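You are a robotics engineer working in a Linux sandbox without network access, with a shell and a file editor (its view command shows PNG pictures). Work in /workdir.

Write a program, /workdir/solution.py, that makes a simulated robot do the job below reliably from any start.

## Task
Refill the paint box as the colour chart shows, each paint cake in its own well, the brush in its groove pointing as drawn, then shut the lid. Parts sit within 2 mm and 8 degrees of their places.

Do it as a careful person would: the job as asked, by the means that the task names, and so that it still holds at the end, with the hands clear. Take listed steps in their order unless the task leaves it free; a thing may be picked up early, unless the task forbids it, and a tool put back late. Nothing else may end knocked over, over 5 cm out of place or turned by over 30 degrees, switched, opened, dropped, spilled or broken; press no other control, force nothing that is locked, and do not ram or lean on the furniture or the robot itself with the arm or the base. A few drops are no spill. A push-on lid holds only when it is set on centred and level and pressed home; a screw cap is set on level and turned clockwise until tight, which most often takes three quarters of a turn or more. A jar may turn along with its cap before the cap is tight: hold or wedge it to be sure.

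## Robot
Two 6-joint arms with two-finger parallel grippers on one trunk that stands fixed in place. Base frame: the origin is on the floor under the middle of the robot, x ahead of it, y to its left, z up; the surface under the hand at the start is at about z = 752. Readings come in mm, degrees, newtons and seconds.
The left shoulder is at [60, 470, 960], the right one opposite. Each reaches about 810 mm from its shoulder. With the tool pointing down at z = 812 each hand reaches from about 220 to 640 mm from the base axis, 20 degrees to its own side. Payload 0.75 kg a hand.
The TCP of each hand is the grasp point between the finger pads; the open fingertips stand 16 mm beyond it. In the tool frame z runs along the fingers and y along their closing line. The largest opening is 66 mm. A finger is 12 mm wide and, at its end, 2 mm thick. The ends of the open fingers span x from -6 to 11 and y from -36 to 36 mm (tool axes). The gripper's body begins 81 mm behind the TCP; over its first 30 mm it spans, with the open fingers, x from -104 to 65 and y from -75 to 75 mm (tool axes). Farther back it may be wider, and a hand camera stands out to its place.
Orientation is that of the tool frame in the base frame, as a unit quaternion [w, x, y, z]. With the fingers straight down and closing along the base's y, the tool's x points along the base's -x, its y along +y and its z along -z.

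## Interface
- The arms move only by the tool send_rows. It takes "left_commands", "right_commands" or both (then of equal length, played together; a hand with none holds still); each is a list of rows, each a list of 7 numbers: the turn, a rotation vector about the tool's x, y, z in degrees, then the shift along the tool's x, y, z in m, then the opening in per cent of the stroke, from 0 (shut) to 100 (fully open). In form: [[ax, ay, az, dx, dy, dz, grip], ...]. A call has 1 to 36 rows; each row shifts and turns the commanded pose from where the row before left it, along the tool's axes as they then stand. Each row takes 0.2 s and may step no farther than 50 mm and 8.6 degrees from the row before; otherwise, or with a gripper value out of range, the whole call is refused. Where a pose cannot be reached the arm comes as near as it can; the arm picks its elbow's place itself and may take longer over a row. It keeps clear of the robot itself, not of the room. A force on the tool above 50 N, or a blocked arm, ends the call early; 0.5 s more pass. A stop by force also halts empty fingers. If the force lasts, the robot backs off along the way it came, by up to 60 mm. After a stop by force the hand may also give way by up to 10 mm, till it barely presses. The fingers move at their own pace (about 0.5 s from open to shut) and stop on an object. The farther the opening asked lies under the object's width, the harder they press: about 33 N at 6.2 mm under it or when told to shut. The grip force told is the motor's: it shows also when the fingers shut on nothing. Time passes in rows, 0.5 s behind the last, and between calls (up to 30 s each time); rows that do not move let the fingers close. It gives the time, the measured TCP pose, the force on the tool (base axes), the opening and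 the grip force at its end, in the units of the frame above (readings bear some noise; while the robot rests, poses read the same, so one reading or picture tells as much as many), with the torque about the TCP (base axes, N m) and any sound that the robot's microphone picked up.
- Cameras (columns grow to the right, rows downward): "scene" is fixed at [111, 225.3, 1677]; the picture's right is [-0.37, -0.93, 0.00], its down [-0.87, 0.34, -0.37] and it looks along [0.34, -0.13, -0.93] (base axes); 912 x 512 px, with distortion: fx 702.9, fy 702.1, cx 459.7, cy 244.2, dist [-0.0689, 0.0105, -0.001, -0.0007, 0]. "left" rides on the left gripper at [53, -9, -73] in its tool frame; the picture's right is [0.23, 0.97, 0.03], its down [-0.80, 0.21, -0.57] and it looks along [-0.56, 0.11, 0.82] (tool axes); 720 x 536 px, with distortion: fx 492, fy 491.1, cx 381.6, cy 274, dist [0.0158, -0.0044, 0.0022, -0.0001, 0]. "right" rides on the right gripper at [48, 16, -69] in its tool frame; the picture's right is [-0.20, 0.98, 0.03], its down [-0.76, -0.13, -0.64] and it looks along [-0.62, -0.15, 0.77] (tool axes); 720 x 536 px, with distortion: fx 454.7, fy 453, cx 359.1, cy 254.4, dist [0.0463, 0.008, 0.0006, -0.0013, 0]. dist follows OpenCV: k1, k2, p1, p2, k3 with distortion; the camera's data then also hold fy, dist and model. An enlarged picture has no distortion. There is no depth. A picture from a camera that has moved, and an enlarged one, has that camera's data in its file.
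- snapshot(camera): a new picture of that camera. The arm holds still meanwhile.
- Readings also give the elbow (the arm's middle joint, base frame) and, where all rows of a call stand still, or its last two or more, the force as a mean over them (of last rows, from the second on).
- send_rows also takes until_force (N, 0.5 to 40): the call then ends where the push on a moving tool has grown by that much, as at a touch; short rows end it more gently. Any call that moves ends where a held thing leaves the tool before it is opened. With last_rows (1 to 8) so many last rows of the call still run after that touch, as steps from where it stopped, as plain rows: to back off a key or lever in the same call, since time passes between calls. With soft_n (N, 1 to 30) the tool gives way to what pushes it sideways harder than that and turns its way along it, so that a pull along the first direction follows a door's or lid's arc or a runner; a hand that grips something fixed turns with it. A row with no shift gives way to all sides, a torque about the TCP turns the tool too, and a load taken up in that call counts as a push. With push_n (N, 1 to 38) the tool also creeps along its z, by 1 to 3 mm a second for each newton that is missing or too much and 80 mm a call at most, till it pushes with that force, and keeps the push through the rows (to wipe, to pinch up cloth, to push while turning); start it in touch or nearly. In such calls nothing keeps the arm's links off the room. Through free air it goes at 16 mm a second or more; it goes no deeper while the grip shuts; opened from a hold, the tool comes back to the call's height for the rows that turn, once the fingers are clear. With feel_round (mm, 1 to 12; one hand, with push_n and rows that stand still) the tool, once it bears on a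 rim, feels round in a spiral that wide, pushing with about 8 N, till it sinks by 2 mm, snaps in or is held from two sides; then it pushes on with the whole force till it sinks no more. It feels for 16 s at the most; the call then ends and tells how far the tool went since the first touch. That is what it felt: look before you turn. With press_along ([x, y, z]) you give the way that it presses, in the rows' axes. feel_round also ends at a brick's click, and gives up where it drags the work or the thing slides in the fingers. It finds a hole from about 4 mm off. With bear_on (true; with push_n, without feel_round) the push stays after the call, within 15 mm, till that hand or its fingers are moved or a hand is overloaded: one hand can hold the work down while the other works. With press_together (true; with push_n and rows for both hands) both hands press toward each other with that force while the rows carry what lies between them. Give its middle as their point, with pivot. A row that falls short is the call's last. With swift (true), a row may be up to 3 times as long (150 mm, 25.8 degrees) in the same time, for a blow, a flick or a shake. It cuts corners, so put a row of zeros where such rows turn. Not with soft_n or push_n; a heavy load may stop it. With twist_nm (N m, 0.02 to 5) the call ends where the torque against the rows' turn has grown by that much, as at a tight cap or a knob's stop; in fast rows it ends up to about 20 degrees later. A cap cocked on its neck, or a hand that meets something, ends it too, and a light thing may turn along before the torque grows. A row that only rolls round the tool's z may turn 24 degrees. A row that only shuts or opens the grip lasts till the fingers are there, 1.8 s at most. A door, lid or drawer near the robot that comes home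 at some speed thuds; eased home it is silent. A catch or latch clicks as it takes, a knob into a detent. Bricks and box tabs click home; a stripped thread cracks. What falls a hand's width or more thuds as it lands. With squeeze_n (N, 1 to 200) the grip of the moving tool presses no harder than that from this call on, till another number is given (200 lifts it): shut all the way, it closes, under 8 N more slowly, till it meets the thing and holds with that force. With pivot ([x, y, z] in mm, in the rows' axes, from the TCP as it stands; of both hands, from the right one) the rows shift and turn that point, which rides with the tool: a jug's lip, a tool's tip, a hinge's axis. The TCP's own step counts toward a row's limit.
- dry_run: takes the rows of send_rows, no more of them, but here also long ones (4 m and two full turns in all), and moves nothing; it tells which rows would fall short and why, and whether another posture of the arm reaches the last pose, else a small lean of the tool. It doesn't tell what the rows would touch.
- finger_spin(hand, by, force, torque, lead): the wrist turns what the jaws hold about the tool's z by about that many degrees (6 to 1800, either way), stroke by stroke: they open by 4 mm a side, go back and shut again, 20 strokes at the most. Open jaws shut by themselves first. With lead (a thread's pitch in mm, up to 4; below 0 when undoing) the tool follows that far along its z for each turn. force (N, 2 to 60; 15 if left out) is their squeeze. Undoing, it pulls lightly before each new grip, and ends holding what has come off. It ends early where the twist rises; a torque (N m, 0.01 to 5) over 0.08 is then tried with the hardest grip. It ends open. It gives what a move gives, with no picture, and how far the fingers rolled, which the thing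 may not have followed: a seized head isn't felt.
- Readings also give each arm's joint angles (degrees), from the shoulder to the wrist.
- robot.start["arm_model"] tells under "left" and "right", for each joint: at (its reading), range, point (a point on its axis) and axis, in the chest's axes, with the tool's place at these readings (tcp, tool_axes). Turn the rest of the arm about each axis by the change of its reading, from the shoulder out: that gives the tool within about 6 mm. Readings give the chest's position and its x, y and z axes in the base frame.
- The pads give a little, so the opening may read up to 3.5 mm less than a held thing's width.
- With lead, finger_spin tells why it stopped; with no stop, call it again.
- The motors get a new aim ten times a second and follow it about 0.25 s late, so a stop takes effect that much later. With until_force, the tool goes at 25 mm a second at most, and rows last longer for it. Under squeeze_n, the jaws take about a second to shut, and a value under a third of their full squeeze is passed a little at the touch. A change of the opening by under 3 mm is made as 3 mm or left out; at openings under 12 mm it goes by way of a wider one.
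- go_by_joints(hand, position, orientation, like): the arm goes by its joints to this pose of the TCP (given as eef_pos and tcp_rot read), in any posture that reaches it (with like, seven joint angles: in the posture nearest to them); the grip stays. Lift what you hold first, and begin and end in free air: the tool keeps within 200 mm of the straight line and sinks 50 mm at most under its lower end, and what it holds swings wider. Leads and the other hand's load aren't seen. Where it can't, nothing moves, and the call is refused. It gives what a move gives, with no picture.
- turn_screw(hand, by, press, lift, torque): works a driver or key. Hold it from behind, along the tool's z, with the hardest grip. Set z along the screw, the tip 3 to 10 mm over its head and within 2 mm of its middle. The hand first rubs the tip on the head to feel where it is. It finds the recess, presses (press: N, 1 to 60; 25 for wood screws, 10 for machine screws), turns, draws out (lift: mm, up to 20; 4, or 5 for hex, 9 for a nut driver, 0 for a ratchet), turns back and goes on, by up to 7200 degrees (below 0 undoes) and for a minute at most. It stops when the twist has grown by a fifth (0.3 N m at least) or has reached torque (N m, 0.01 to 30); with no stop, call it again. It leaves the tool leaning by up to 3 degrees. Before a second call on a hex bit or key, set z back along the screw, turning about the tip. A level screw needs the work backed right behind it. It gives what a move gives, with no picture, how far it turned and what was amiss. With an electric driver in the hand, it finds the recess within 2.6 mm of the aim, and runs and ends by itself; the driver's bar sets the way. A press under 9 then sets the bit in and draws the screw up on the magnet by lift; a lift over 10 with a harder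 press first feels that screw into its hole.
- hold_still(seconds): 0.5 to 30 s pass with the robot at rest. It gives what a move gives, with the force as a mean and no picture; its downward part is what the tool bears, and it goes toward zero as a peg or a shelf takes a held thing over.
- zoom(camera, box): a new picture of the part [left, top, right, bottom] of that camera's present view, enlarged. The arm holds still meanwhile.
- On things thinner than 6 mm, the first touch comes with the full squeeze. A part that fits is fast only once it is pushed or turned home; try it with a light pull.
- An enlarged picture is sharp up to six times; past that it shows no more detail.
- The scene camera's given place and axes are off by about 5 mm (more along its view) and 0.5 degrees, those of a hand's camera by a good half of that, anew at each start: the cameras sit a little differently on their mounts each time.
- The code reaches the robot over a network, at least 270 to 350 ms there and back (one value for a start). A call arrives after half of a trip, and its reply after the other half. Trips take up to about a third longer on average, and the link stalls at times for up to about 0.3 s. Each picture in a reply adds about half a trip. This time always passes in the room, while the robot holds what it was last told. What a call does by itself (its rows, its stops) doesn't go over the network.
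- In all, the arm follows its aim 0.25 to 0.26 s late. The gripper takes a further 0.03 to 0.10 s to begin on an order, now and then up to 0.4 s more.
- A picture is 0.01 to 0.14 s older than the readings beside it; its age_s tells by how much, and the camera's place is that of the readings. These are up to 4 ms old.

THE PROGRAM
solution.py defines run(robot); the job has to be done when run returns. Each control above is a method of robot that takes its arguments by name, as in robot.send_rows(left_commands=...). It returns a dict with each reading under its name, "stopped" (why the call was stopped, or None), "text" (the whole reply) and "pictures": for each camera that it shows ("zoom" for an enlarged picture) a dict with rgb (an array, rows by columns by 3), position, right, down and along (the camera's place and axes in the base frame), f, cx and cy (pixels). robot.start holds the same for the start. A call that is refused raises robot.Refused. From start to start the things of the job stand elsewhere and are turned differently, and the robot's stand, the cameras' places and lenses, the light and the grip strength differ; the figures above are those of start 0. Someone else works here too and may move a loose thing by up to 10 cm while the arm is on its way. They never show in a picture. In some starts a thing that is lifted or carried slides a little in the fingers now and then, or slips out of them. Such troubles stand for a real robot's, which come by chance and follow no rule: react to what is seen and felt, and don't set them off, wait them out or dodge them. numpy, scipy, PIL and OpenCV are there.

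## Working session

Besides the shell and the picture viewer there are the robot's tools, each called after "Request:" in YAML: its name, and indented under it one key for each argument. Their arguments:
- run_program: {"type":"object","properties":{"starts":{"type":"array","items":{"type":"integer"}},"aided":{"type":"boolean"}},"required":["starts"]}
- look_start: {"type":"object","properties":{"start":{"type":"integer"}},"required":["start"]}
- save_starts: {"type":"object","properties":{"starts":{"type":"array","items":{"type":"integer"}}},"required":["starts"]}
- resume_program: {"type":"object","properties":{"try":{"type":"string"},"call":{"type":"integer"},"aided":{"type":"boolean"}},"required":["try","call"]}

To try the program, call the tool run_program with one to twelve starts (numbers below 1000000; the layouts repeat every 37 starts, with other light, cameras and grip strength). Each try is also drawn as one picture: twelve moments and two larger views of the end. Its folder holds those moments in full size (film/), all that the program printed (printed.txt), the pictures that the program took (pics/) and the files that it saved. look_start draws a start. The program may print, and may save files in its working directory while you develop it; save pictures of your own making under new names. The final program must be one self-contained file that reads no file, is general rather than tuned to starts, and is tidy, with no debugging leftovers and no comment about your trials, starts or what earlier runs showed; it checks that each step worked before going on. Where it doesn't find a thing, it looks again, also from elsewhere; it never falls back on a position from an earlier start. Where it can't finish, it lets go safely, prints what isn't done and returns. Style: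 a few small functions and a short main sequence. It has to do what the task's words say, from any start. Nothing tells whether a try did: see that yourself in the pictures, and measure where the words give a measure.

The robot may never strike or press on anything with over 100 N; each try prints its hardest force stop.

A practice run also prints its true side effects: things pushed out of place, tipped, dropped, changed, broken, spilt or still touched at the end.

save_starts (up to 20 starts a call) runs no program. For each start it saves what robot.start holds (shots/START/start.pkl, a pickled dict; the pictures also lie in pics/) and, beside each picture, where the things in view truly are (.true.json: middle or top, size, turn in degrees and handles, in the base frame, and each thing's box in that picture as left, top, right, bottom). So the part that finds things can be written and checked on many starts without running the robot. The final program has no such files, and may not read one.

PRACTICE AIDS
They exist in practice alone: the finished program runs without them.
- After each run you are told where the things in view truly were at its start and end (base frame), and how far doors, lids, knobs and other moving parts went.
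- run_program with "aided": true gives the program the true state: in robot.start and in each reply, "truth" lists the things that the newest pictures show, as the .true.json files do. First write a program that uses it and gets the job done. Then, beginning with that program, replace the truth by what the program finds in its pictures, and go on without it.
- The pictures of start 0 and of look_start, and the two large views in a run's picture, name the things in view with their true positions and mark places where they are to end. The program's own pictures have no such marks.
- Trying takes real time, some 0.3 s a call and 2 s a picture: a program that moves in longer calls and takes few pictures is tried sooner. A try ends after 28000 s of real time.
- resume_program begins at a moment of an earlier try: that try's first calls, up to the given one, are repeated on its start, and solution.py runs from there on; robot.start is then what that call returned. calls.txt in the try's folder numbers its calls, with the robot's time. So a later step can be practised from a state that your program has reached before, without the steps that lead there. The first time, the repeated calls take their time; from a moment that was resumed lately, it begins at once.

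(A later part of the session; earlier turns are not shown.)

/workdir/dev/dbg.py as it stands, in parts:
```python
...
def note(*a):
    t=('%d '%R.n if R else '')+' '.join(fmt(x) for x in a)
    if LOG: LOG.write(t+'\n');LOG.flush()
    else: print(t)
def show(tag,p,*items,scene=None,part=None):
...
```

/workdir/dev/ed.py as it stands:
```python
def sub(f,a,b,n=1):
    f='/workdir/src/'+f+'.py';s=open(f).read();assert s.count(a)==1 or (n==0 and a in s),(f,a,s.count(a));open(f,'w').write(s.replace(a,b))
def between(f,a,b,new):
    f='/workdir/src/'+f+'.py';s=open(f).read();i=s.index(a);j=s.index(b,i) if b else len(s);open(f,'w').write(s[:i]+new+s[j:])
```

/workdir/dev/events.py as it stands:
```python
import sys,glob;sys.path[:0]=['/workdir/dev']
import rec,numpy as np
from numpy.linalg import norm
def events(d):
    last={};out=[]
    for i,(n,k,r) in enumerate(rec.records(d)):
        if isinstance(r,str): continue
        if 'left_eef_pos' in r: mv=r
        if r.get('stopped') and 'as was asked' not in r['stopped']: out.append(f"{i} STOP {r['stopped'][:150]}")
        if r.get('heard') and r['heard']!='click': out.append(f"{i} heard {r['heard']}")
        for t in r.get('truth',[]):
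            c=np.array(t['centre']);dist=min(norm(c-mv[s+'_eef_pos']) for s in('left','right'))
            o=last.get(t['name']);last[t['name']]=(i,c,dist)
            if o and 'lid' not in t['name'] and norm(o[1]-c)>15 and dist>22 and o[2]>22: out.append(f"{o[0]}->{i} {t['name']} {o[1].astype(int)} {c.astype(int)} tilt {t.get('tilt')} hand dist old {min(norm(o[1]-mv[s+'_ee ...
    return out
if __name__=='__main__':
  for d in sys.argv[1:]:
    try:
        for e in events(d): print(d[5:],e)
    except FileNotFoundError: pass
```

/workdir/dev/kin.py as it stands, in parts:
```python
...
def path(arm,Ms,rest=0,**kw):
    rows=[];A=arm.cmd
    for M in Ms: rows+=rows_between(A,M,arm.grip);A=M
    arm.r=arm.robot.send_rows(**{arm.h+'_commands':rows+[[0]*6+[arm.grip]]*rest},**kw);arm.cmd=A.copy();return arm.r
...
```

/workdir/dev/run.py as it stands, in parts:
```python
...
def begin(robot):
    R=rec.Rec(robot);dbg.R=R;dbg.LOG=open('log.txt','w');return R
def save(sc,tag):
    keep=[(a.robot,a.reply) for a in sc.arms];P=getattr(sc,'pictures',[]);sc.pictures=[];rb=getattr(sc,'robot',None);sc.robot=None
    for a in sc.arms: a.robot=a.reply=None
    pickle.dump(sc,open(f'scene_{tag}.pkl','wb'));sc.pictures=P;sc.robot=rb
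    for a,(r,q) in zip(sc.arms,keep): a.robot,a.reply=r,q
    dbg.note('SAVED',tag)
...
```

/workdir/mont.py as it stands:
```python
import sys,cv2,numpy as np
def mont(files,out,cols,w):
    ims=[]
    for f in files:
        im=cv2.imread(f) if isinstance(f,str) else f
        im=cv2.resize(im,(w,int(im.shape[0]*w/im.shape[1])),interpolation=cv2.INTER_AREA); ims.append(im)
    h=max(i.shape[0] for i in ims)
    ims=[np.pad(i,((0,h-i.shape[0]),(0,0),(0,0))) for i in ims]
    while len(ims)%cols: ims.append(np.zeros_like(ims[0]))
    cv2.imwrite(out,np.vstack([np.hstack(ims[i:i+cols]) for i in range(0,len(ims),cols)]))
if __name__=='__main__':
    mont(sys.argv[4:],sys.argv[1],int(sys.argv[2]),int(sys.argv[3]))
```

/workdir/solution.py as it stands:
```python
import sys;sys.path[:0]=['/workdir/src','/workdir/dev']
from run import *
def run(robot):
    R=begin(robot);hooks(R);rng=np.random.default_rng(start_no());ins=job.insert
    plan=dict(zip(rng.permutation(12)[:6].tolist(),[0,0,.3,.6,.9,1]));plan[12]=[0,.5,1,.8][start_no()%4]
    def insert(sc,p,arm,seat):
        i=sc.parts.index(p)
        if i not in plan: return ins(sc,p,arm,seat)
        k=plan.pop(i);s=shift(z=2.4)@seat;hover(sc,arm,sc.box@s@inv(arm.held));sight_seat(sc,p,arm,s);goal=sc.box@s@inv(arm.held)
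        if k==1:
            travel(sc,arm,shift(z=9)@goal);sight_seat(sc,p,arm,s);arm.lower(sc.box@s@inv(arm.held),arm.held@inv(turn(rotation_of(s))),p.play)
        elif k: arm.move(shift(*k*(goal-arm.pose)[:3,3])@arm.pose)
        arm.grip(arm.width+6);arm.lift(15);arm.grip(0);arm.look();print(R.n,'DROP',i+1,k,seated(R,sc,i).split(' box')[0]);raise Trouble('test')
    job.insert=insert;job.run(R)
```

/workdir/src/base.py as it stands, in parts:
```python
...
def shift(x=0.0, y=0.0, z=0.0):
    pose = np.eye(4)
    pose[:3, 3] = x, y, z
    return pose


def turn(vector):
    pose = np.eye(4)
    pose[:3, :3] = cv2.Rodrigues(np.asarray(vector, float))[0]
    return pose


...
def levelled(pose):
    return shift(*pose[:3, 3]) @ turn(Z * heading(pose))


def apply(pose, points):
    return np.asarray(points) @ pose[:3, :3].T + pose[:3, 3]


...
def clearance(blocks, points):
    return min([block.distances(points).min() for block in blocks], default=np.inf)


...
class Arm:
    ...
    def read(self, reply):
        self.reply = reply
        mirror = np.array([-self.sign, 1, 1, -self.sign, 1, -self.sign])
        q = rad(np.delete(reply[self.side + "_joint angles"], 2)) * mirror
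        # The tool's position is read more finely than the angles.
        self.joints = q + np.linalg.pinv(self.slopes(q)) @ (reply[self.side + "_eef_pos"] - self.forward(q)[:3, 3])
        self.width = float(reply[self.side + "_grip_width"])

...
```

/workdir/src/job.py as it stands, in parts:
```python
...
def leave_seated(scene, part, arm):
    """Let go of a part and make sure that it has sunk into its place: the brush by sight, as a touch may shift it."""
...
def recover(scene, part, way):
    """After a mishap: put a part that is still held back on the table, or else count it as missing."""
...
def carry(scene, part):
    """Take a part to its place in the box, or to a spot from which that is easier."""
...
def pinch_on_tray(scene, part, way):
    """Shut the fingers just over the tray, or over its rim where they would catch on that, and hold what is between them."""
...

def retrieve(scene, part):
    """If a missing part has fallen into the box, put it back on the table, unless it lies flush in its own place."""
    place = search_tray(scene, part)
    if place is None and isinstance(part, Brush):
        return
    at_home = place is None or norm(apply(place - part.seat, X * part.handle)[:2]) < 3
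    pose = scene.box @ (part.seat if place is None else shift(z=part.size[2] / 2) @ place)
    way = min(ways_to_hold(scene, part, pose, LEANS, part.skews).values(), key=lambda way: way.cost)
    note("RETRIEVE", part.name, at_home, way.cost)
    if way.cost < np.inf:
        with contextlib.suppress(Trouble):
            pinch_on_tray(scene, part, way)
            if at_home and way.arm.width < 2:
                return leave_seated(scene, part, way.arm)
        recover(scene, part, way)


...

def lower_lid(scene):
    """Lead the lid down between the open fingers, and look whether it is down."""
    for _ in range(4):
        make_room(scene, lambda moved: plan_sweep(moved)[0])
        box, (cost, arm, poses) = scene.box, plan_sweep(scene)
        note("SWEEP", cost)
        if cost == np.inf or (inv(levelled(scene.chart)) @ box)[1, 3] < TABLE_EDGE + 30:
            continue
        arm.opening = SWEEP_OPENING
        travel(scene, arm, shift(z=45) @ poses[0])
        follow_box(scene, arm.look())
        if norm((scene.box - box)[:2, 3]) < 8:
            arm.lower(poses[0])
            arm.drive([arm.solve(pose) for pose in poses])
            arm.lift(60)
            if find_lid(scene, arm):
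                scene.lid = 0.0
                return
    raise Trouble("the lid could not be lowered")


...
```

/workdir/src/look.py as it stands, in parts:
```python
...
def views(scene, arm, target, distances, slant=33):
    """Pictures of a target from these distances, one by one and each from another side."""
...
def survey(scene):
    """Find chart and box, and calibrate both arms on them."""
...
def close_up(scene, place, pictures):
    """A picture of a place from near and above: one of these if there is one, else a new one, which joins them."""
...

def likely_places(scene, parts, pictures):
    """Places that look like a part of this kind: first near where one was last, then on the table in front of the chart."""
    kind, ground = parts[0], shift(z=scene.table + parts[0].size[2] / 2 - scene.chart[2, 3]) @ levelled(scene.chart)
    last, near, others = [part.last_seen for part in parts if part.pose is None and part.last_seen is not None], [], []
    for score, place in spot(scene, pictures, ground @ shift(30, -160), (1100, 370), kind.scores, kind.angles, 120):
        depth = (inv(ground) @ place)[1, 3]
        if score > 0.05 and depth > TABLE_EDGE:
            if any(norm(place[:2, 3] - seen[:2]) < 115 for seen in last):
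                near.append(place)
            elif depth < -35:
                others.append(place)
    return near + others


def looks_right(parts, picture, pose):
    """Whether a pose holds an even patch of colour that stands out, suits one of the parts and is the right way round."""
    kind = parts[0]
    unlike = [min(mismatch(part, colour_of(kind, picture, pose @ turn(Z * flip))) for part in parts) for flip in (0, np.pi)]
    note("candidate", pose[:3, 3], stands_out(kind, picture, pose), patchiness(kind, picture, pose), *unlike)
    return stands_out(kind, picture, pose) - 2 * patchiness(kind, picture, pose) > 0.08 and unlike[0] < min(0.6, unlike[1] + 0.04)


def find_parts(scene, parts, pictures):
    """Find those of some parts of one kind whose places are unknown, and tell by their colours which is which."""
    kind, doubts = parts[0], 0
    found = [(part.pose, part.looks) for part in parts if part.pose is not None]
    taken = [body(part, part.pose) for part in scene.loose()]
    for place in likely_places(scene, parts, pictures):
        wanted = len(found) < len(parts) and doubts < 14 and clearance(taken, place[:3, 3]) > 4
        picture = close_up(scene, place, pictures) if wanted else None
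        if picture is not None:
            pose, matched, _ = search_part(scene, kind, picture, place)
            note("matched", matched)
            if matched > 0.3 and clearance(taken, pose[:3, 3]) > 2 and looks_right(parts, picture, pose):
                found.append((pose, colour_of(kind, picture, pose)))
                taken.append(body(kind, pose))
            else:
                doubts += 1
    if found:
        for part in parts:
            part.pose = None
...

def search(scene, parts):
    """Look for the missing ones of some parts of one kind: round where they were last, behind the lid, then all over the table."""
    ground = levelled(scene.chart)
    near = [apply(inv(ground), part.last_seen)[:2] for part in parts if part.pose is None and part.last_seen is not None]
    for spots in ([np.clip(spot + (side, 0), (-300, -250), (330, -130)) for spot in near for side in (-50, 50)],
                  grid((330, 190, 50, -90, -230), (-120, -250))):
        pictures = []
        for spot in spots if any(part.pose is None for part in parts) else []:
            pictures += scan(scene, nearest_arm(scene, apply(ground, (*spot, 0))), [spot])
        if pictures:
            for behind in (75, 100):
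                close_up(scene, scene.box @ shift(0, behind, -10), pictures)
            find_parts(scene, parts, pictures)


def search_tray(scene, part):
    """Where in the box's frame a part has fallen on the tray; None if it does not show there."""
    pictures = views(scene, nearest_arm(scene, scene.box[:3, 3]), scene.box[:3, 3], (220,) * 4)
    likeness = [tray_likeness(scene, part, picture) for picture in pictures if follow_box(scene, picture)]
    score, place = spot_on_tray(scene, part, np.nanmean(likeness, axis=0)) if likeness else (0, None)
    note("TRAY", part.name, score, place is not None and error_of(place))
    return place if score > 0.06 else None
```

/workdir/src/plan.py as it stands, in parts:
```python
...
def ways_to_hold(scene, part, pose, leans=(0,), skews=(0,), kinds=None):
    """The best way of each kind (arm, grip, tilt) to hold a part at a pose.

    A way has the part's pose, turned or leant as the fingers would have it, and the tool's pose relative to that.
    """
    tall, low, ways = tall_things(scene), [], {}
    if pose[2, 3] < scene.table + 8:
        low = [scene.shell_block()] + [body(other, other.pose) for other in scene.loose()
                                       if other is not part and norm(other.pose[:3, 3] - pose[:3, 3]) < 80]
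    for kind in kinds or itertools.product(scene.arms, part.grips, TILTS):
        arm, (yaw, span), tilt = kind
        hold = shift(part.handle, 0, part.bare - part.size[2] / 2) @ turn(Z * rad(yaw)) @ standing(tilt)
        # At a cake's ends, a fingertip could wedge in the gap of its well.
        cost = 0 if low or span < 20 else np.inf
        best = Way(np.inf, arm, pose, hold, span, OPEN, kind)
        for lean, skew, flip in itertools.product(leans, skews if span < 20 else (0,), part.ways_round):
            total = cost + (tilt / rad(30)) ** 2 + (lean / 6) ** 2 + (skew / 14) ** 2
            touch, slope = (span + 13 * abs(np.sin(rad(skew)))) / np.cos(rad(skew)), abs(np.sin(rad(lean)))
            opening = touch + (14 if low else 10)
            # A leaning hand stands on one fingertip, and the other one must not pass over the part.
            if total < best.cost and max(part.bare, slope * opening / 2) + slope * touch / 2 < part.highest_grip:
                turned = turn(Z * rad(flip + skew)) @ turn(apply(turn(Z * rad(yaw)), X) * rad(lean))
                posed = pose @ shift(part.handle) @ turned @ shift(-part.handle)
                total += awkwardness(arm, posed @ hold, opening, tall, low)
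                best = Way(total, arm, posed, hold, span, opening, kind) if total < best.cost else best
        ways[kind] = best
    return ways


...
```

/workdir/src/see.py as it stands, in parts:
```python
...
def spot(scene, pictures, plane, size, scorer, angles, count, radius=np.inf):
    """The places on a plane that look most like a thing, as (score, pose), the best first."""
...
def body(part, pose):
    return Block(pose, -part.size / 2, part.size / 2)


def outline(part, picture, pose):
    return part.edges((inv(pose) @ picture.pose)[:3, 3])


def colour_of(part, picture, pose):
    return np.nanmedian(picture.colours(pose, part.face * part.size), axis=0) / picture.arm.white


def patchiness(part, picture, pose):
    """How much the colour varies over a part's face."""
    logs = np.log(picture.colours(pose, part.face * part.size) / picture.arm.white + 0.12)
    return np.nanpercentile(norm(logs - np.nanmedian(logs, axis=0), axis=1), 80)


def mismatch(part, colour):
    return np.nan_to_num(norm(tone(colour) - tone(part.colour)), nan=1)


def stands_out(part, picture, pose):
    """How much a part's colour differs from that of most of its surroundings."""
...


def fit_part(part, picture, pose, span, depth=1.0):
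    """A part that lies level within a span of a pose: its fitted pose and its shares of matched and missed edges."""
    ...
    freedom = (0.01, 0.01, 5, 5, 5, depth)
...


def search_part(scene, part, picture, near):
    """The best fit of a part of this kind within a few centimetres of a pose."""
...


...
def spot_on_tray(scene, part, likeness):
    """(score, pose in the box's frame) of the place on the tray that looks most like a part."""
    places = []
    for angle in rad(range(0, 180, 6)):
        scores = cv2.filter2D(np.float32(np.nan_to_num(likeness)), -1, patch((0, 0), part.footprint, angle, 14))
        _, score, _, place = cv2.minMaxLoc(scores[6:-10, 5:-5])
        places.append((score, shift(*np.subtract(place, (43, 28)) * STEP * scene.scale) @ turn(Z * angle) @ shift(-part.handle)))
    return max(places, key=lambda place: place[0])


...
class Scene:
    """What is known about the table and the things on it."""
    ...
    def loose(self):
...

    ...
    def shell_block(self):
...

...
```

```bash
cd /workdir; python - <<'E'
import sys;sys.path.insert(0,'dev')
from ed import *
sub('plan','''            # A leaning hand stands on one fingertip, and the other one must not pass over the part.
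            if total < best.cost and max(part.bare, slope * opening / 2) + slope * touch / 2 < part.highest_grip:
''','''            # A leaning hand stands on one fingertip, and the other one must not pass over the part as they shut.
            grips = arm.held is not None or max(part.bare, slope * opening / 2) + slope * touch / 2 < part.highest_grip
            if total < best.cost and grips:
''')
between('look','def likely_places','def search(','''def likely_places(scene, parts, pictures):
    """Places that look like a part of this kind: first near where one was last, then on the table in front of the chart."""
    kind, ground = parts[0], shift(z=scene.table + parts[0].size[2] / 2 - scene.chart[2, 3]) @ levelled(scene.chart)
    last, near, others = [part.last_seen for part in parts if part.last_seen is not None], [], []
    for score, place in spot(scene, pictures, ground @ shift(30, -160), (1100, 370), kind.scores, kind.angles, 120):
        depth = (inv(ground) @ place)[1, 3]
        if score > 0.05 and depth > TABLE_EDGE:
            if any(norm(place[:2, 3] - seen[:2]) < 115 for seen in last):
                near.append(place)
            elif depth < -35:
                others.append(place)
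    return near + others


def looks_right(parts, picture, pose):
    """Whether a pose holds an even patch of colour that stands out, suits one of the parts and is the right way round."""
    kind = parts[0]
    unlike = [min(mismatch(part, colour_of(kind, picture, pose @ turn(Z * flip))) for part in parts) for flip in (0, np.pi)]
    note("candidate", pose[:3, 3], stands_out(kind, picture, pose), patchiness(kind, picture, pose), *unlike)
    return stands_out(kind, picture, pose) - 2 * patchiness(kind, picture, pose) > 0.08 and unlike[0] < min(0.6, unlike[1] + 0.04)


def confirmed(scene, parts, arm, pose):
    """Whether one of the parts shows at a pose from closer by, too."""
    for picture in views(scene, arm, pose[:3, 3], (150, 160, 190), 40):
        again, matched, _ = fit_part(parts[0], picture, pose, 8)
        note("second look", matched, (again - pose)[:3, 3])
        show("second", picture, (again, outline(parts[0], picture, again)))
        if matched > 0.3 and looks_right(parts, picture, again):
            return True
    return False


def find_parts(scene, parts, pictures):
    """Find those of some parts of one kind whose places are unknown, and tell by their colours which is which.

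    Once all of them have been seen, those that are still in place keep their names.
    """
    all_seen = all(part.looks is not None for part in parts)
    parts = [part for part in parts if part.pose is None or not all_seen]
    kind, doubts = parts[0], 0
    found = [(part.pose, part.looks) for part in parts if part.pose is not None]
    taken = [scene.shell_block()] + [body(part, part.pose) for part in scene.loose()]
    for place in likely_places(scene, parts, pictures):
        wanted = len(found) < len(parts) and doubts < 14 and clearance(taken, place[:3, 3]) > 2
        picture = close_up(scene, place, pictures) if wanted else None
        if picture is not None:
            pose, matched, _ = search_part(scene, kind, picture, place)
            note("matched", matched)
            likely = matched > 0.3 and clearance(taken, pose[:3, 3]) > 1 and looks_right(parts, picture, pose)
            if likely and (confirmed(scene, parts, picture.arm, pose) or not all_seen):
                found.append((pose, colour_of(kind, picture, pose)))
                taken.append(body(kind, pose))
            else:
                doubts += 1
    if found:
        for part in parts:
            part.pose = None
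        for row, column in zip(*linear_sum_assignment([[mismatch(part, colour) ** 2 for part in parts] for _, colour in found])):
            parts[column].pose, parts[column].looks = found[row]
            note("found", parts[column].name, found[row][0][:3, 3], mismatch(parts[column], found[row][1]))


''')
between('job','def retrieve(','def lower_lid','''def retrieve(scene, part, place):
    """Put a part that lies at a place in the box back on the table, unless it has sunk into its own place."""
    at_home = norm(apply(place - part.seat, X * part.handle)[:2]) < 7
    way = min(ways_to_hold(scene, part, scene.box @ place, LEANS, part.skews).values(), key=lambda way: way.cost)
    note("RETRIEVE", part.name, at_home, way.cost)
    if way.cost < np.inf:
        with contextlib.suppress(Trouble):
            pinch_on_tray(scene, part, way)
            if at_home and way.arm.width < 2:
                return leave_seated(scene, part, way.arm)
        recover(scene, part, way)


def regain(scene, parts):
    """Look for missing parts on the box's tray and on the table; at last, feel whether a cake is in its well."""
    missing = [part for part in parts if part.pose is None]
    for part in missing:
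        if (place := search_tray(scene, part)) is not None:
            retrieve(scene, part, place)
    search(scene, [part for part in parts if not part.done])
    for part in missing:
        if isinstance(part, Cake) and part.pose is None and not part.done:
            retrieve(scene, part, part.seat)


def fill(scene, parts):
    """Bring parts of one kind into the box, the nearest first."""
    tries = collections.Counter()
    while todo := [part for part in parts if not part.done and tries[part] < 6]:
        if any(part.pose is None for part in todo):
            regain(scene, [part for part in parts if not part.done])
            tries.update(3 * [part for part in todo if part.pose is None])
        else:
            part = min(todo, key=lambda part: (tries[part] // 2, norm((part.pose - scene.box)[:3, 3])))
            tries[part] += 1
            carry(scene, part)


''')
sub('see','''shift(*np.subtract(place, (43, 28)) * STEP * scene.scale) @ turn(Z * angle) @ shift(-part.handle)))''','''shift(*xy, part.size[2] / 2) @ turn(Z * angle) @ shift(-part.handle)))''')
sub('see','''        places.append((score, shift(*xy,''','''        xy = np.subtract(place, (43, 28)) * STEP * scene.scale
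        places.append((score, shift(*xy,''')
E
cat > dev/drv_second.py <<'E'
import sys;sys.path[:0]=['/workdir/src','/workdir/dev']
from run import *
def run(robot):
    R=begin(robot);sc=Scene(R);survey(sc);find_parts(sc,sc.parts[-1:],sc.pictures);find_parts(sc,sc.parts[:-1],sc.pictures);R.hold_still(seconds=.5);save(sc,'found')
    # search for parts that are not there
    for kinds in ((0,8,10,11),(12,)):
        ghosts=[copy.copy(sc.parts[i]) for i in kinds]
        for g in ghosts: g.pose=None
        ghosts[0].last_seen=sc.box[:3,3];search(sc,ghosts);print([g.name for g in ghosts if g.pose is not None])
E
cp dev/drv_second.py solution.py
```

```text
(no output)
```

Request:
run_program:
  starts: [480,473,463,478,465,457]
  aided: true

```text
start 480: the program ran to its end; ended at 425 s after 169 calls; force stops 0; side effects: none; picture: runs/067_start480/film.png
truly, at the start (base frame, mm): watercolour paint box middle [388.0, 174.0, 750.0], turned 145.0 degrees; light green paint cake middle [355.0, -100.0, 744.0], turned 2.0 degrees; white paint cake middle [344.0, 89.0, 744.0], turned 4.0 degrees; dark green paint cake middle [372.0, 63.0, 744.0], turned 154.0 degrees; yellow paint cake middle [426.0, -71.0, 744.0], turned -64.0 degrees; ochre paint cake middle [308.0, -61.0, 744.0], turned -35.0 degrees; scarlet paint cake middle [409.0, -34.0, 744.0], turned -153.0 degrees; light brown paint cake middle [297.0, 59.0, 744.0], turned -167.0 degrees; crimson paint cake middle [292.0, -4.0, 744.0], turned -88.0 degrees; dark brown paint cake middle [351.0, 15.0, 744.0], turned 19.0 degrees; bright blue paint cake middle [433.0, 45.0, 744.0], turned 135.0 degrees; black paint cake middle [462.0, -83.0, 744.0], turned -16.0 degrees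; dark blue paint cake middle [347.0, -47.0, 744.0], turned 22.0 degrees; pocket paintbrush middle [429.0, 371.0, 743.0], turned 79.0 degrees; paint box lid middle [432.0, 236.0, 797.0], turned to 122.0 degrees (shut 0.0, open 122.0); colour chart middle [579.0, 174.0, 876.0], turned -93.0 degrees
truly, at the end (base frame, mm): watercolour paint box middle [388.0, 174.0, 750.0], turned 145.0 degrees; light green paint cake middle [355.0, -100.0, 744.0], turned 2.0 degrees; white paint cake middle [344.0, 89.0, 744.0], turned 4.0 degrees; dark green paint cake middle [372.0, 63.0, 744.0], turned 154.0 degrees; yellow paint cake middle [426.0, -71.0, 744.0], turned -64.0 degrees; ochre paint cake middle [308.0, -61.0, 744.0], turned -35.0 degrees; scarlet paint cake middle [409.0, -34.0, 744.0], turned -153.0 degrees; light brown paint cake middle [297.0, 59.0, 744.0], turned -167.0 degrees; crimson paint cake middle [292.0, -4.0, 744.0], turned -88.0 degrees; dark brown paint cake middle [351.0, 15.0, 744.0], turned 19.0 degrees; bright blue paint cake middle [433.0, 45.0, 744.0], turned 135.0 degrees; black paint cake middle [462.0, -83.0, 744.0], turned -16.0 degrees; dark blue paint cake middle [347.0, -47.0, 744.0], turned 22.0 degrees; pocket paintbrush middle [429.0, 371.0, 743.0], turned 79.0 degrees; paint box lid middle [432.0, 236.0, 797.0], turned to 122.0 degrees (shut 0.0, open 122.0); colour chart middle [579.0, 174.0, 876.0], turned -93.0 degrees
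truly, parts that move: paint box lid turns from 0 (shut) to 122 (open) degrees: 122 at the start, 122 to 122 on the way, 122 at the end
[]
['the brush']

start 473: the program ran to its end; ended at 432 s after 169 calls; force stops 0; side effects: none; picture: runs/067_start473/film.png
truly, at the start (base frame, mm): watercolour paint box middle [426.0, 271.0, 752.0], turned -168.0 degrees; light green paint cake middle [487.0, 59.0, 747.0], turned 93.0 degrees; white paint cake middle [534.0, 164.0, 747.0], turned 29.0 degrees; dark green paint cake middle [504.0, 138.0, 747.0], turned 34.0 degrees; yellow paint cake middle [526.0, -69.0, 747.0], turned 178.0 degrees; ochre paint cake middle [520.0, 21.0, 747.0], turned 110.0 degrees; scarlet paint cake middle [399.0, 84.0, 747.0], turned -180.0 degrees; light brown paint cake middle [539.0, 75.0, 747.0], turned 81.0 degrees; crimson paint cake middle [576.0, 14.0, 747.0], turned 167.0 degrees; dark brown paint cake middle [442.0, 76.0, 747.0], turned -175.0 degrees; bright blue paint cake middle [460.0, -36.0, 747.0], turned 177.0 degrees; black paint cake middle [608.0, -17.0, 747.0], turned 95.0 degrees; dark blue paint cake middle [463.0, 126.0, 747.0], turned 49.0 degrees; pocket paintbrush middle [408.0, 416.0, 746.0], turned -117.0 degrees; paint box lid middle [411.0, 344.0, 799.0], turned to 122.0 degrees (shut 0.0, open 122.0); colour chart middle [630.0, 320.0, 879.0], turned -79.0 degrees
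truly, at the end (base frame, mm): watercolour paint box middle [426.0, 271.0, 752.0], turned -168.0 degrees; light green paint cake middle [487.0, 59.0, 747.0], turned 93.0 degrees; white paint cake middle [534.0, 164.0, 747.0], turned 29.0 degrees; dark green paint cake middle [504.0, 138.0, 747.0], turned 34.0 degrees; light brown paint cake middle [539.0, 75.0, 747.0], turned 81.0 degrees; dark brown paint cake middle [442.0, 76.0, 747.0], turned -175.0 degrees; dark blue paint cake middle [463.0, 126.0, 747.0], turned 49.0 degrees; pocket paintbrush middle [408.0, 416.0, 746.0], turned -117.0 degrees; paint box lid middle [411.0, 344.0, 799.0], turned to 122.0 degrees (shut 0.0, open 122.0); felt pen middle [637.0, 571.0, 751.0], turned -81.0 degrees; colour chart middle [630.0, 320.0, 879.0], turned -79.0 degrees; pencil middle [643.0, 627.0, 748.0], turned -2.0 degrees; felt pen cap middle [684.0, 577.0, 751.0], turned -81.0 degrees; bauble card middle [559.0, 729.0, 744.0], turned -89.0 degrees; rubber stamp middle [722.0, 730.0, 782.0], turned -118.0 degrees; plain gift card middle [555.0, 845.0, 744.0], turned -84.0 degrees
truly, parts that move: paint box lid turns from 0 (shut) to 122 (open) degrees: 122 at the start, 122 to 122 on the way, 122 at the end
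['paint cake 9', 'paint cake 11']
['the brush']

start 463: the program ran to its end; ended at 426 s after 171 calls; force stops 0; side effects: none; picture: runs/067_start463/film.png
truly, at the start (base frame, mm): watercolour paint box middle [304.0, 271.0, 766.0], turned -147.0 degrees; light green paint cake middle [340.0, -45.0, 761.0], turned -148.0 degrees; white paint cake middle [350.0, -139.0, 761.0], turned -6.0 degrees; dark green paint cake middle [434.0, 33.0, 761.0], turned 128.0 degrees; yellow paint cake middle [404.0, -59.0, 761.0], turned 11.0 degrees; ochre paint cake middle [357.0, 127.0, 761.0], turned 27.0 degrees; scarlet paint cake middle [345.0, 31.0, 761.0], turned 57.0 degrees; light brown paint cake middle [375.0, -13.0, 761.0], turned -17.0 degrees; crimson paint cake middle [372.0, -89.0, 761.0], turned 32.0 degrees; dark brown paint cake middle [473.0, -41.0, 761.0], turned 62.0 degrees; bright blue paint cake middle [422.0, -94.0, 761.0], turned -56.0 degrees; black paint cake middle [423.0, 101.0, 761.0], turned -21.0 degrees; dark blue paint cake middle [311.0, 50.0, 761.0], turned 133.0 degrees; colour chart middle [513.0, 245.0, 892.0], turned -77.0 degrees; paint box lid middle [262.0, 336.0, 814.0], turned to 122.0 degrees (shut 0.0, open 122.0); felt pen middle [514.0, 515.0, 764.0], turned -78.0 degrees
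truly, at the end (base frame, mm): watercolour paint box middle [304.0, 271.0, 766.0], turned -147.0 degrees; light green paint cake middle [340.0, -45.0, 761.0], turned -148.0 degrees; white paint cake middle [350.0, -139.0, 761.0], turned -6.0 degrees; dark green paint cake middle [434.0, 33.0, 761.0], turned 128.0 degrees; yellow paint cake middle [404.0, -59.0, 761.0], turned 11.0 degrees; ochre paint cake middle [357.0, 127.0, 761.0], turned 27.0 degrees; scarlet paint cake middle [345.0, 31.0, 761.0], turned 57.0 degrees; light brown paint cake middle [375.0, -13.0, 761.0], turned -17.0 degrees; crimson paint cake middle [372.0, -89.0, 761.0], turned 32.0 degrees; bright blue paint cake middle [422.0, -94.0, 761.0], turned -56.0 degrees; black paint cake middle [423.0, 101.0, 761.0], turned -21.0 degrees; dark blue paint cake middle [311.0, 50.0, 761.0], turned 133.0 degrees; paint box lid middle [262.0, 336.0, 814.0], turned to 122.0 degrees (shut 0.0, open 122.0); colour chart middle [513.0, 245.0, 892.0], turned -77.0 degrees
truly, parts that move: paint box lid turns from 0 (shut) to 122 (open) degrees: 122 at the start, 122 to 122 on the way, 122 at the end
[]
['the brush']

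start 478: the program ran to its end; ended at 452 s after 185 calls; force stops 0; side effects: none; picture: runs/067_start478/film.png
truly, at the start (base frame, mm): watercolour paint box middle [363.0, 311.0, 761.0], turned 89.0 degrees; light green paint cake middle [391.0, 100.0, 756.0], turned 55.0 degrees; white paint cake middle [379.0, 177.0, 756.0], turned -98.0 degrees; dark green paint cake middle [435.0, 189.0, 756.0], turned 19.0 degrees; yellow paint cake middle [365.0, 9.0, 756.0], turned -124.0 degrees; ochre paint cake middle [463.0, 101.0, 756.0], turned 74.0 degrees; scarlet paint cake middle [287.0, 163.0, 756.0], turned 111.0 degrees; light brown paint cake middle [402.0, -33.0, 756.0], turned 171.0 degrees; crimson paint cake middle [415.0, 39.0, 756.0], turned -161.0 degrees; dark brown paint cake middle [503.0, 71.0, 756.0], turned -52.0 degrees; bright blue paint cake middle [350.0, 142.0, 756.0], turned 94.0 degrees; black paint cake middle [358.0, -56.0, 756.0], turned -30.0 degrees; dark blue paint cake middle [305.0, 75.0, 756.0], turned -135.0 degrees; pocket paintbrush middle [253.0, 471.0, 755.0], turned 138.0 degrees; colour chart middle [538.0, 339.0, 888.0], turned -80.0 degrees; paint box lid middle [436.0, 311.0, 808.0], turned to 122.0 degrees (shut 0.0, open 122.0)
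truly, at the end (base frame, mm): watercolour paint box middle [363.0, 311.0, 761.0], turned 89.0 degrees; light green paint cake middle [391.0, 100.0, 756.0], turned 55.0 degrees; white paint cake middle [379.0, 177.0, 756.0], turned -98.0 degrees; dark green paint cake middle [435.0, 189.0, 756.0], turned 19.0 degrees; yellow paint cake middle [365.0, 9.0, 756.0], turned -124.0 degrees; ochre paint cake middle [463.0, 101.0, 756.0], turned 74.0 degrees; scarlet paint cake middle [287.0, 163.0, 756.0], turned 111.0 degrees; light brown paint cake middle [402.0, -33.0, 756.0], turned 171.0 degrees; crimson paint cake middle [415.0, 39.0, 756.0], turned -161.0 degrees; dark brown paint cake middle [503.0, 71.0, 756.0], turned -52.0 degrees; bright blue paint cake middle [350.0, 142.0, 756.0], turned 94.0 degrees; black paint cake middle [358.0, -56.0, 756.0], turned -30.0 degrees; dark blue paint cake middle [305.0, 75.0, 756.0], turned -135.0 degrees; pocket paintbrush middle [253.0, 471.0, 755.0], turned 138.0 degrees; paint box lid middle [436.0, 311.0, 808.0], turned to 122.0 degrees (shut 0.0, open 122.0); colour chart middle [538.0, 339.0, 888.0], turned -80.0 degrees
truly, parts that move: paint box lid turns from 0 (shut) to 122 (open) degrees: 122 at the start, 122 to 122 on the way, 122 at the end
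[]
['the brush']

start 465: the program ran to its end; ended at 479 s after 186 calls; force stops 0; side effects: none; picture: runs/067_start465/film.png
truly, at the start (base frame, mm): watercolour paint box middle [413.0, 318.0, 763.0], turned -18.0 degrees; light green paint cake middle [322.0, -2.0, 758.0], turned 107.0 degrees; white paint cake middle [423.0, -46.0, 758.0], turned -92.0 degrees; dark green paint cake middle [474.0, 98.0, 758.0], turned 32.0 degrees; yellow paint cake middle [428.0, 84.0, 758.0], turned 164.0 degrees; ochre paint cake middle [348.0, 40.0, 758.0], turned 92.0 degrees; scarlet paint cake middle [346.0, -122.0, 758.0], turned 7.0 degrees; light brown paint cake middle [391.0, -95.0, 758.0], turned 8.0 degrees; crimson paint cake middle [401.0, 49.0, 758.0], turned 11.0 degrees; dark brown paint cake middle [471.0, 36.0, 758.0], turned 180.0 degrees; bright blue paint cake middle [375.0, -50.0, 758.0], turned -82.0 degrees; black paint cake middle [367.0, 86.0, 758.0], turned -138.0 degrees; dark blue paint cake middle [463.0, -92.0, 758.0], turned 105.0 degrees; pocket paintbrush middle [386.0, 437.0, 756.0], turned 156.0 degrees; paint box lid middle [388.0, 244.0, 812.0], turned to 122.0 degrees (shut 0.0, open 122.0); colour chart middle [602.0, 212.0, 889.0], turned -94.0 degrees
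truly, at the end (base frame, mm): watercolour paint box middle [413.0, 318.0, 763.0], turned -18.0 degrees; dark blue paint cake middle [463.0, -92.0, 758.0], turned 105.0 degrees; pocket paintbrush middle [386.0, 437.0, 756.0], turned 156.0 degrees; paint box lid middle [388.0, 244.0, 812.0], turned to 122.0 degrees (shut 0.0, open 122.0); felt pen middle [672.0, 453.0, 761.0], turned -96.0 degrees; colour chart middle [602.0, 212.0, 889.0], turned -94.0 degrees; pencil middle [694.0, 481.0, 758.0], turned -1.0 degrees; bauble card middle [633.0, 611.0, 754.0], turned -118.0 degrees; felt pen cap middle [720.0, 447.0, 761.0], turned -96.0 degrees; rubber stamp middle [746.0, 601.0, 792.0], turned -47.0 degrees; rinsing bowl middle [595.0, -409.0, 783.0], turned -121.0 degrees; eraser middle [824.0, 444.0, 765.0], turned -14.0 degrees; art book middle [856.0, 299.0, 764.0], turned -78.0 degrees; art book cover middle [856.0, 297.0, 771.0], turned to -0.0 degrees (shut 0.0, open 180.0)
truly, parts that move: paint box lid turns from 0 (shut) to 122 (open) degrees: 122 at the start, 122 to 122 on the way, 122 at the end; art book cover turns from 0 (shut) to 180 (open) degrees: -0 at the start, -0 to -0 on the way, -0 at the end
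[]
['the brush']

start 457: the program ran to its end; ended at 434 s after 184 calls; force stops 0; side effects: none; picture: runs/067_start457/film.png
truly, at the start (base frame, mm): watercolour paint box middle [388.0, 144.0, 762.0], turned -159.0 degrees; light green paint cake middle [504.0, -155.0, 757.0], turned 10.0 degrees; white paint cake middle [453.0, 37.0, 757.0], turned 92.0 degrees; dark green paint cake middle [379.0, -228.0, 757.0], turned 81.0 degrees; yellow paint cake middle [342.0, -97.0, 757.0], turned 163.0 degrees; ochre paint cake middle [371.0, -59.0, 757.0], turned 33.0 degrees; scarlet paint cake middle [372.0, 9.0, 757.0], turned -59.0 degrees; light brown paint cake middle [332.0, 24.0, 757.0], turned 156.0 degrees; crimson paint cake middle [377.0, -154.0, 757.0], turned -149.0 degrees; dark brown paint cake middle [468.0, -137.0, 757.0], turned 178.0 degrees; bright blue paint cake middle [496.0, -93.0, 757.0], turned 48.0 degrees; black paint cake middle [422.0, -164.0, 757.0], turned -158.0 degrees; dark blue paint cake middle [334.0, -46.0, 757.0], turned 17.0 degrees; pocket paintbrush middle [407.0, 357.0, 755.0], turned 32.0 degrees; paint box lid middle [363.0, 210.0, 806.0], turned to 122.0 degrees (shut 0.0, open 122.0); colour chart middle [591.0, 146.0, 888.0], turned -87.0 degrees
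truly, at the end (base frame, mm): watercolour paint box middle [388.0, 144.0, 762.0], turned -159.0 degrees; light green paint cake middle [504.0, -155.0, 757.0], turned 10.0 degrees; white paint cake middle [453.0, 37.0, 757.0], turned 92.0 degrees; dark green paint cake middle [379.0, -228.0, 757.0], turned 81.0 degrees; yellow paint cake middle [342.0, -97.0, 757.0], turned 163.0 degrees; ochre paint cake middle [371.0, -59.0, 757.0], turned 33.0 degrees; scarlet paint cake middle [372.0, 9.0, 757.0], turned -59.0 degrees; light brown paint cake middle [332.0, 24.0, 757.0], turned 156.0 degrees; crimson paint cake middle [377.0, -154.0, 757.0], turned -149.0 degrees; dark brown paint cake middle [468.0, -137.0, 757.0], turned 178.0 degrees; bright blue paint cake middle [496.0, -93.0, 757.0], turned 48.0 degrees; black paint cake middle [422.0, -164.0, 757.0], turned -158.0 degrees; dark blue paint cake middle [334.0, -46.0, 757.0], turned 17.0 degrees; pocket paintbrush middle [407.0, 357.0, 755.0], turned 32.0 degrees; paint box lid middle [363.0, 210.0, 806.0], turned to 122.0 degrees (shut 0.0, open 122.0); felt pen middle [632.0, 394.0, 761.0], turned -89.0 degrees
truly, parts that move: paint box lid turns from 0 (shut) to 122 (open) degrees: 122 at the start, 122 to 122 on the way, 122 at the end
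[]
['the brush']
```

```bash
cd /workdir; python - <<'E'
import glob,re,numpy as np,os
from mont import mont
ims=[]
for d in sorted(glob.glob('runs/067*')):
    L=open(d+'/log.txt').read().split('\n');ghost=False;o=[]
    for i,l in enumerate(L):
        if 'SAVED' in l: ghost=True;o.append('||')
        if 'second look' in l:
            m=float(l.split()[3]);c=L[i+1].split()[-4:] if 'candidate' in L[i+1] else None
            o.append('%.2f'%m+('' if not c or (not ghost and float(c[0])-2*float(c[1])>.15) else '(%s %s %s)'%tuple(c[:3])))
            if (ghost and m>.3) or (not ghost and m<.45): ims.append(d+'/dbg/%04d_second.jpg'%int(l.split()[0]))
    print(d[-3:],*o)
mont(ims,'v.png',6,300)
E
```

```text
457 0.90 0.77 0.80 0.67 0.75 0.84 0.95 0.94 0.86 0.85 0.67 0.82 0.83 || 0.55(0.67 0.05 0.09)
463 0.80 0.83 0.96 0.79(0.28 0.09 0.27) 0.69 0.70 0.81 0.73 0.70 0.68 0.71 0.52(0.26 0.08 0.26) 0.67 || 0.29 0.18 0.34(0.56 0.30 0.62) 0.40(0.27 0.04 0.46)
465 0.71 0.62 0.77 0.87 0.76 0.60 0.82 0.87 0.88 0.84 0.85 0.80 0.70 || 0.51(0.65 0.04 0.08)
473 0.83 0.06 0.01 0.11 0.89 0.71 0.79 0.81 0.79 0.64 0.82 0.79 0.68 0.79(0.22 0.10 0.19) 0.61 0.74 || 0.52(0.30 0.08 0.16) 0.49(0.41 0.05 0.30) 0.51(0.74 0.04 0.10)
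478 0.89 0.79 0.90 0.94 0.86 0.62 0.70 0.79 0.80 0.71 0.81 0.68 0.58 || 0.52(0.51 0.02 0.17)
480 0.94 0.76 0.94 0.79 0.80 0.81 0.69 0.74 0.72 0.74 0.76 0.82(0.23 0.07 0.15) 0.73 || 0.31(0.39 0.45 0.62) 0.47(0.23 0.14 0.54) 0.34(0.12 0.03 0.53) 0.52(0.50 0.07 0.10)
```

View /workdir/v.png

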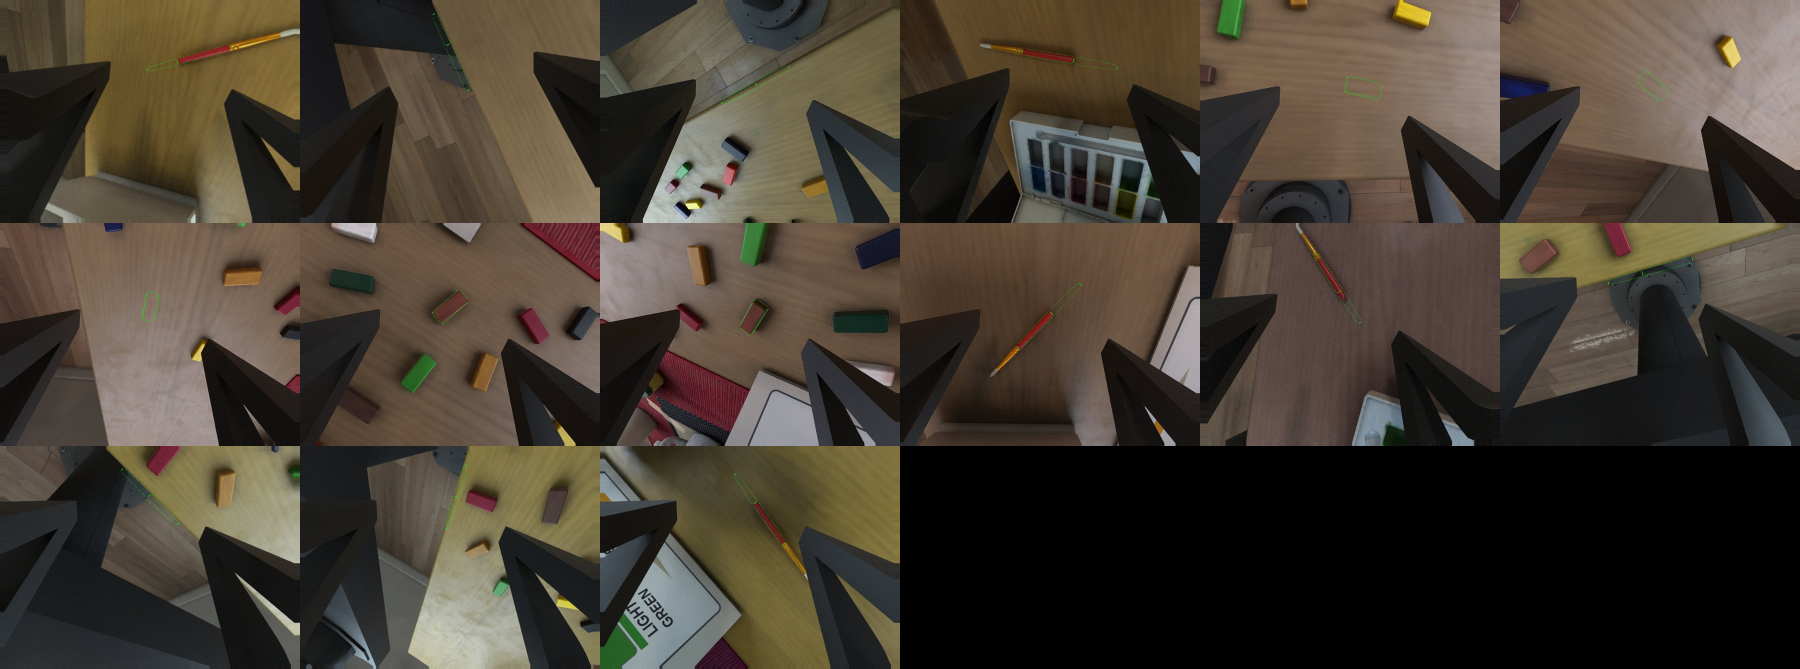

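```bash
cd /workdir; grep -E "found paint cake (9|10|11) |second" runs/067_start473/log.txt | tail -12; grep -B2 "second" runs/067_start473/log.txt | tail -12;  cat runs/067*/log.txt | grep "second look" | tr -d '[]' | awk '$4>.5{print sqrt($5*$5+$6*$6)}' | sort -n | tail -8 | tr '\n' ' '
```

```text
79 second look 0.68 [0.52 0.29 1.12]
91 second look 0.79 [1.14 0.44 1.99]
93 second look 0.61 [1.98 0.22 -1.54]
95 second look 0.74 [-1.08 -0.13 -0.44]
95 found paint cake 11 [602.00 -20.17 744.72] 0.25
95 found paint cake 9 [514.48 18.94 744.40] 0.03
95 found paint cake 10 [436.61 74.38 744.44] 0.16
106 second look 0.52 [0.36 1.27 -0.28]
112 found paint cake 11 [534.06 71.03 744.41] 0.16
147 second look 0.49 [1.56 1.98 0.35]
157 found paint cake 9 [533.58 71.22 744.56] 0.27
169 second look 0.51 [0.28 -0.45 0.77]
--
104 matched 0.49
104 candidate [534.06 71.03 744.41] 0.35 0.05 0.16 0.16
106 second look 0.52 [0.36 1.27 -0.28]
--
144 matched 0.53
144 candidate [533.58 71.22 744.56] 0.32 0.06 0.27 0.27
147 second look 0.49 [1.56 1.98 0.35]
--
167 matched 0.62
167 candidate [424.99 452.47 742.89] 0.69 0.05 0.12 0.41
169 second look 0.51 [0.28 -0.45 0.77]
1.71129 1.85054 1.87427 1.92608 1.99218 3.11272 6.92185 7.63257 
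```

```bash
cd /workdir; awk '$1<=95' runs/067_start473/log.txt | grep -E "found|second|matched" | sed 's/found paint cake/F/; s/second look \([0-9.]*\).*/S\1/; s/\.[0-9][0-9] / /g' | tr '\n' ';'; python dev/events.py runs/067*; grep -B2 -A3 "second look 0.06" runs/067_start473/log.txt
```

```text
43 matched 0.93;45 S0.83;45 found the brush [405 414 743.33] 0.07;47 matched 0.81;49 S0.06;51 S0.01;53 S0.11;55 matched 0.84;57 S0.89;59 matched 0.72;61 S0.71;63 matched 0.86;65 S0.79;65 matched 0.71;67 S0.81;67 matched 0.74;69 S0.79;71 matched 0.56;73 S0.64;73 matched 0.89;75 S0.82;75 matched 0.54;77 S0.79;77 matched 0.67;79 S0.68;82 matched 0.13;85 matched 0.27;88 matched 0.36;88 matched 0.56;91 S0.79;93 S0.61;93 matched 0.84;93 matched 0.36;95 S0.74;95 F 5 [453 -37 743.55] 0.13;95 F 1 [529 161 745.72] 0.03;95 F 2 [520 -71 743.77] 0.11;95 F 3 [393 82 744.74] 0.03;95 F 8 [498 135 743.94] 0.08;95 F 12 [457 124 744.96] 0.19;95 F 4 [569 11 744.30] 0.05;95 F 7 [480 57 744.20] 0.12;95 F 11 [602 -20 744.72] 0.25;95 F 9 [514 18 744.40] 0.03;95 F 10 [436 74 744.44] 0.16;95 F 6 [406 39 744.68] 0.23;067_start473 47->48 bright blue paint cake [460 -36 747] [409  41 747] tilt 0 hand dist old 67
47 matched 0.81
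47 candidate [453.96 -37.84 743.55] 1.01 0.15 0.13 0.13
49 second look 0.06 [0.44 -7.24 -0.04]
51 second look 0.01 [0.85 3.13 0.00]
53 second look 0.11 [-2.90 6.45 0.01]
55 matched 0.84
```

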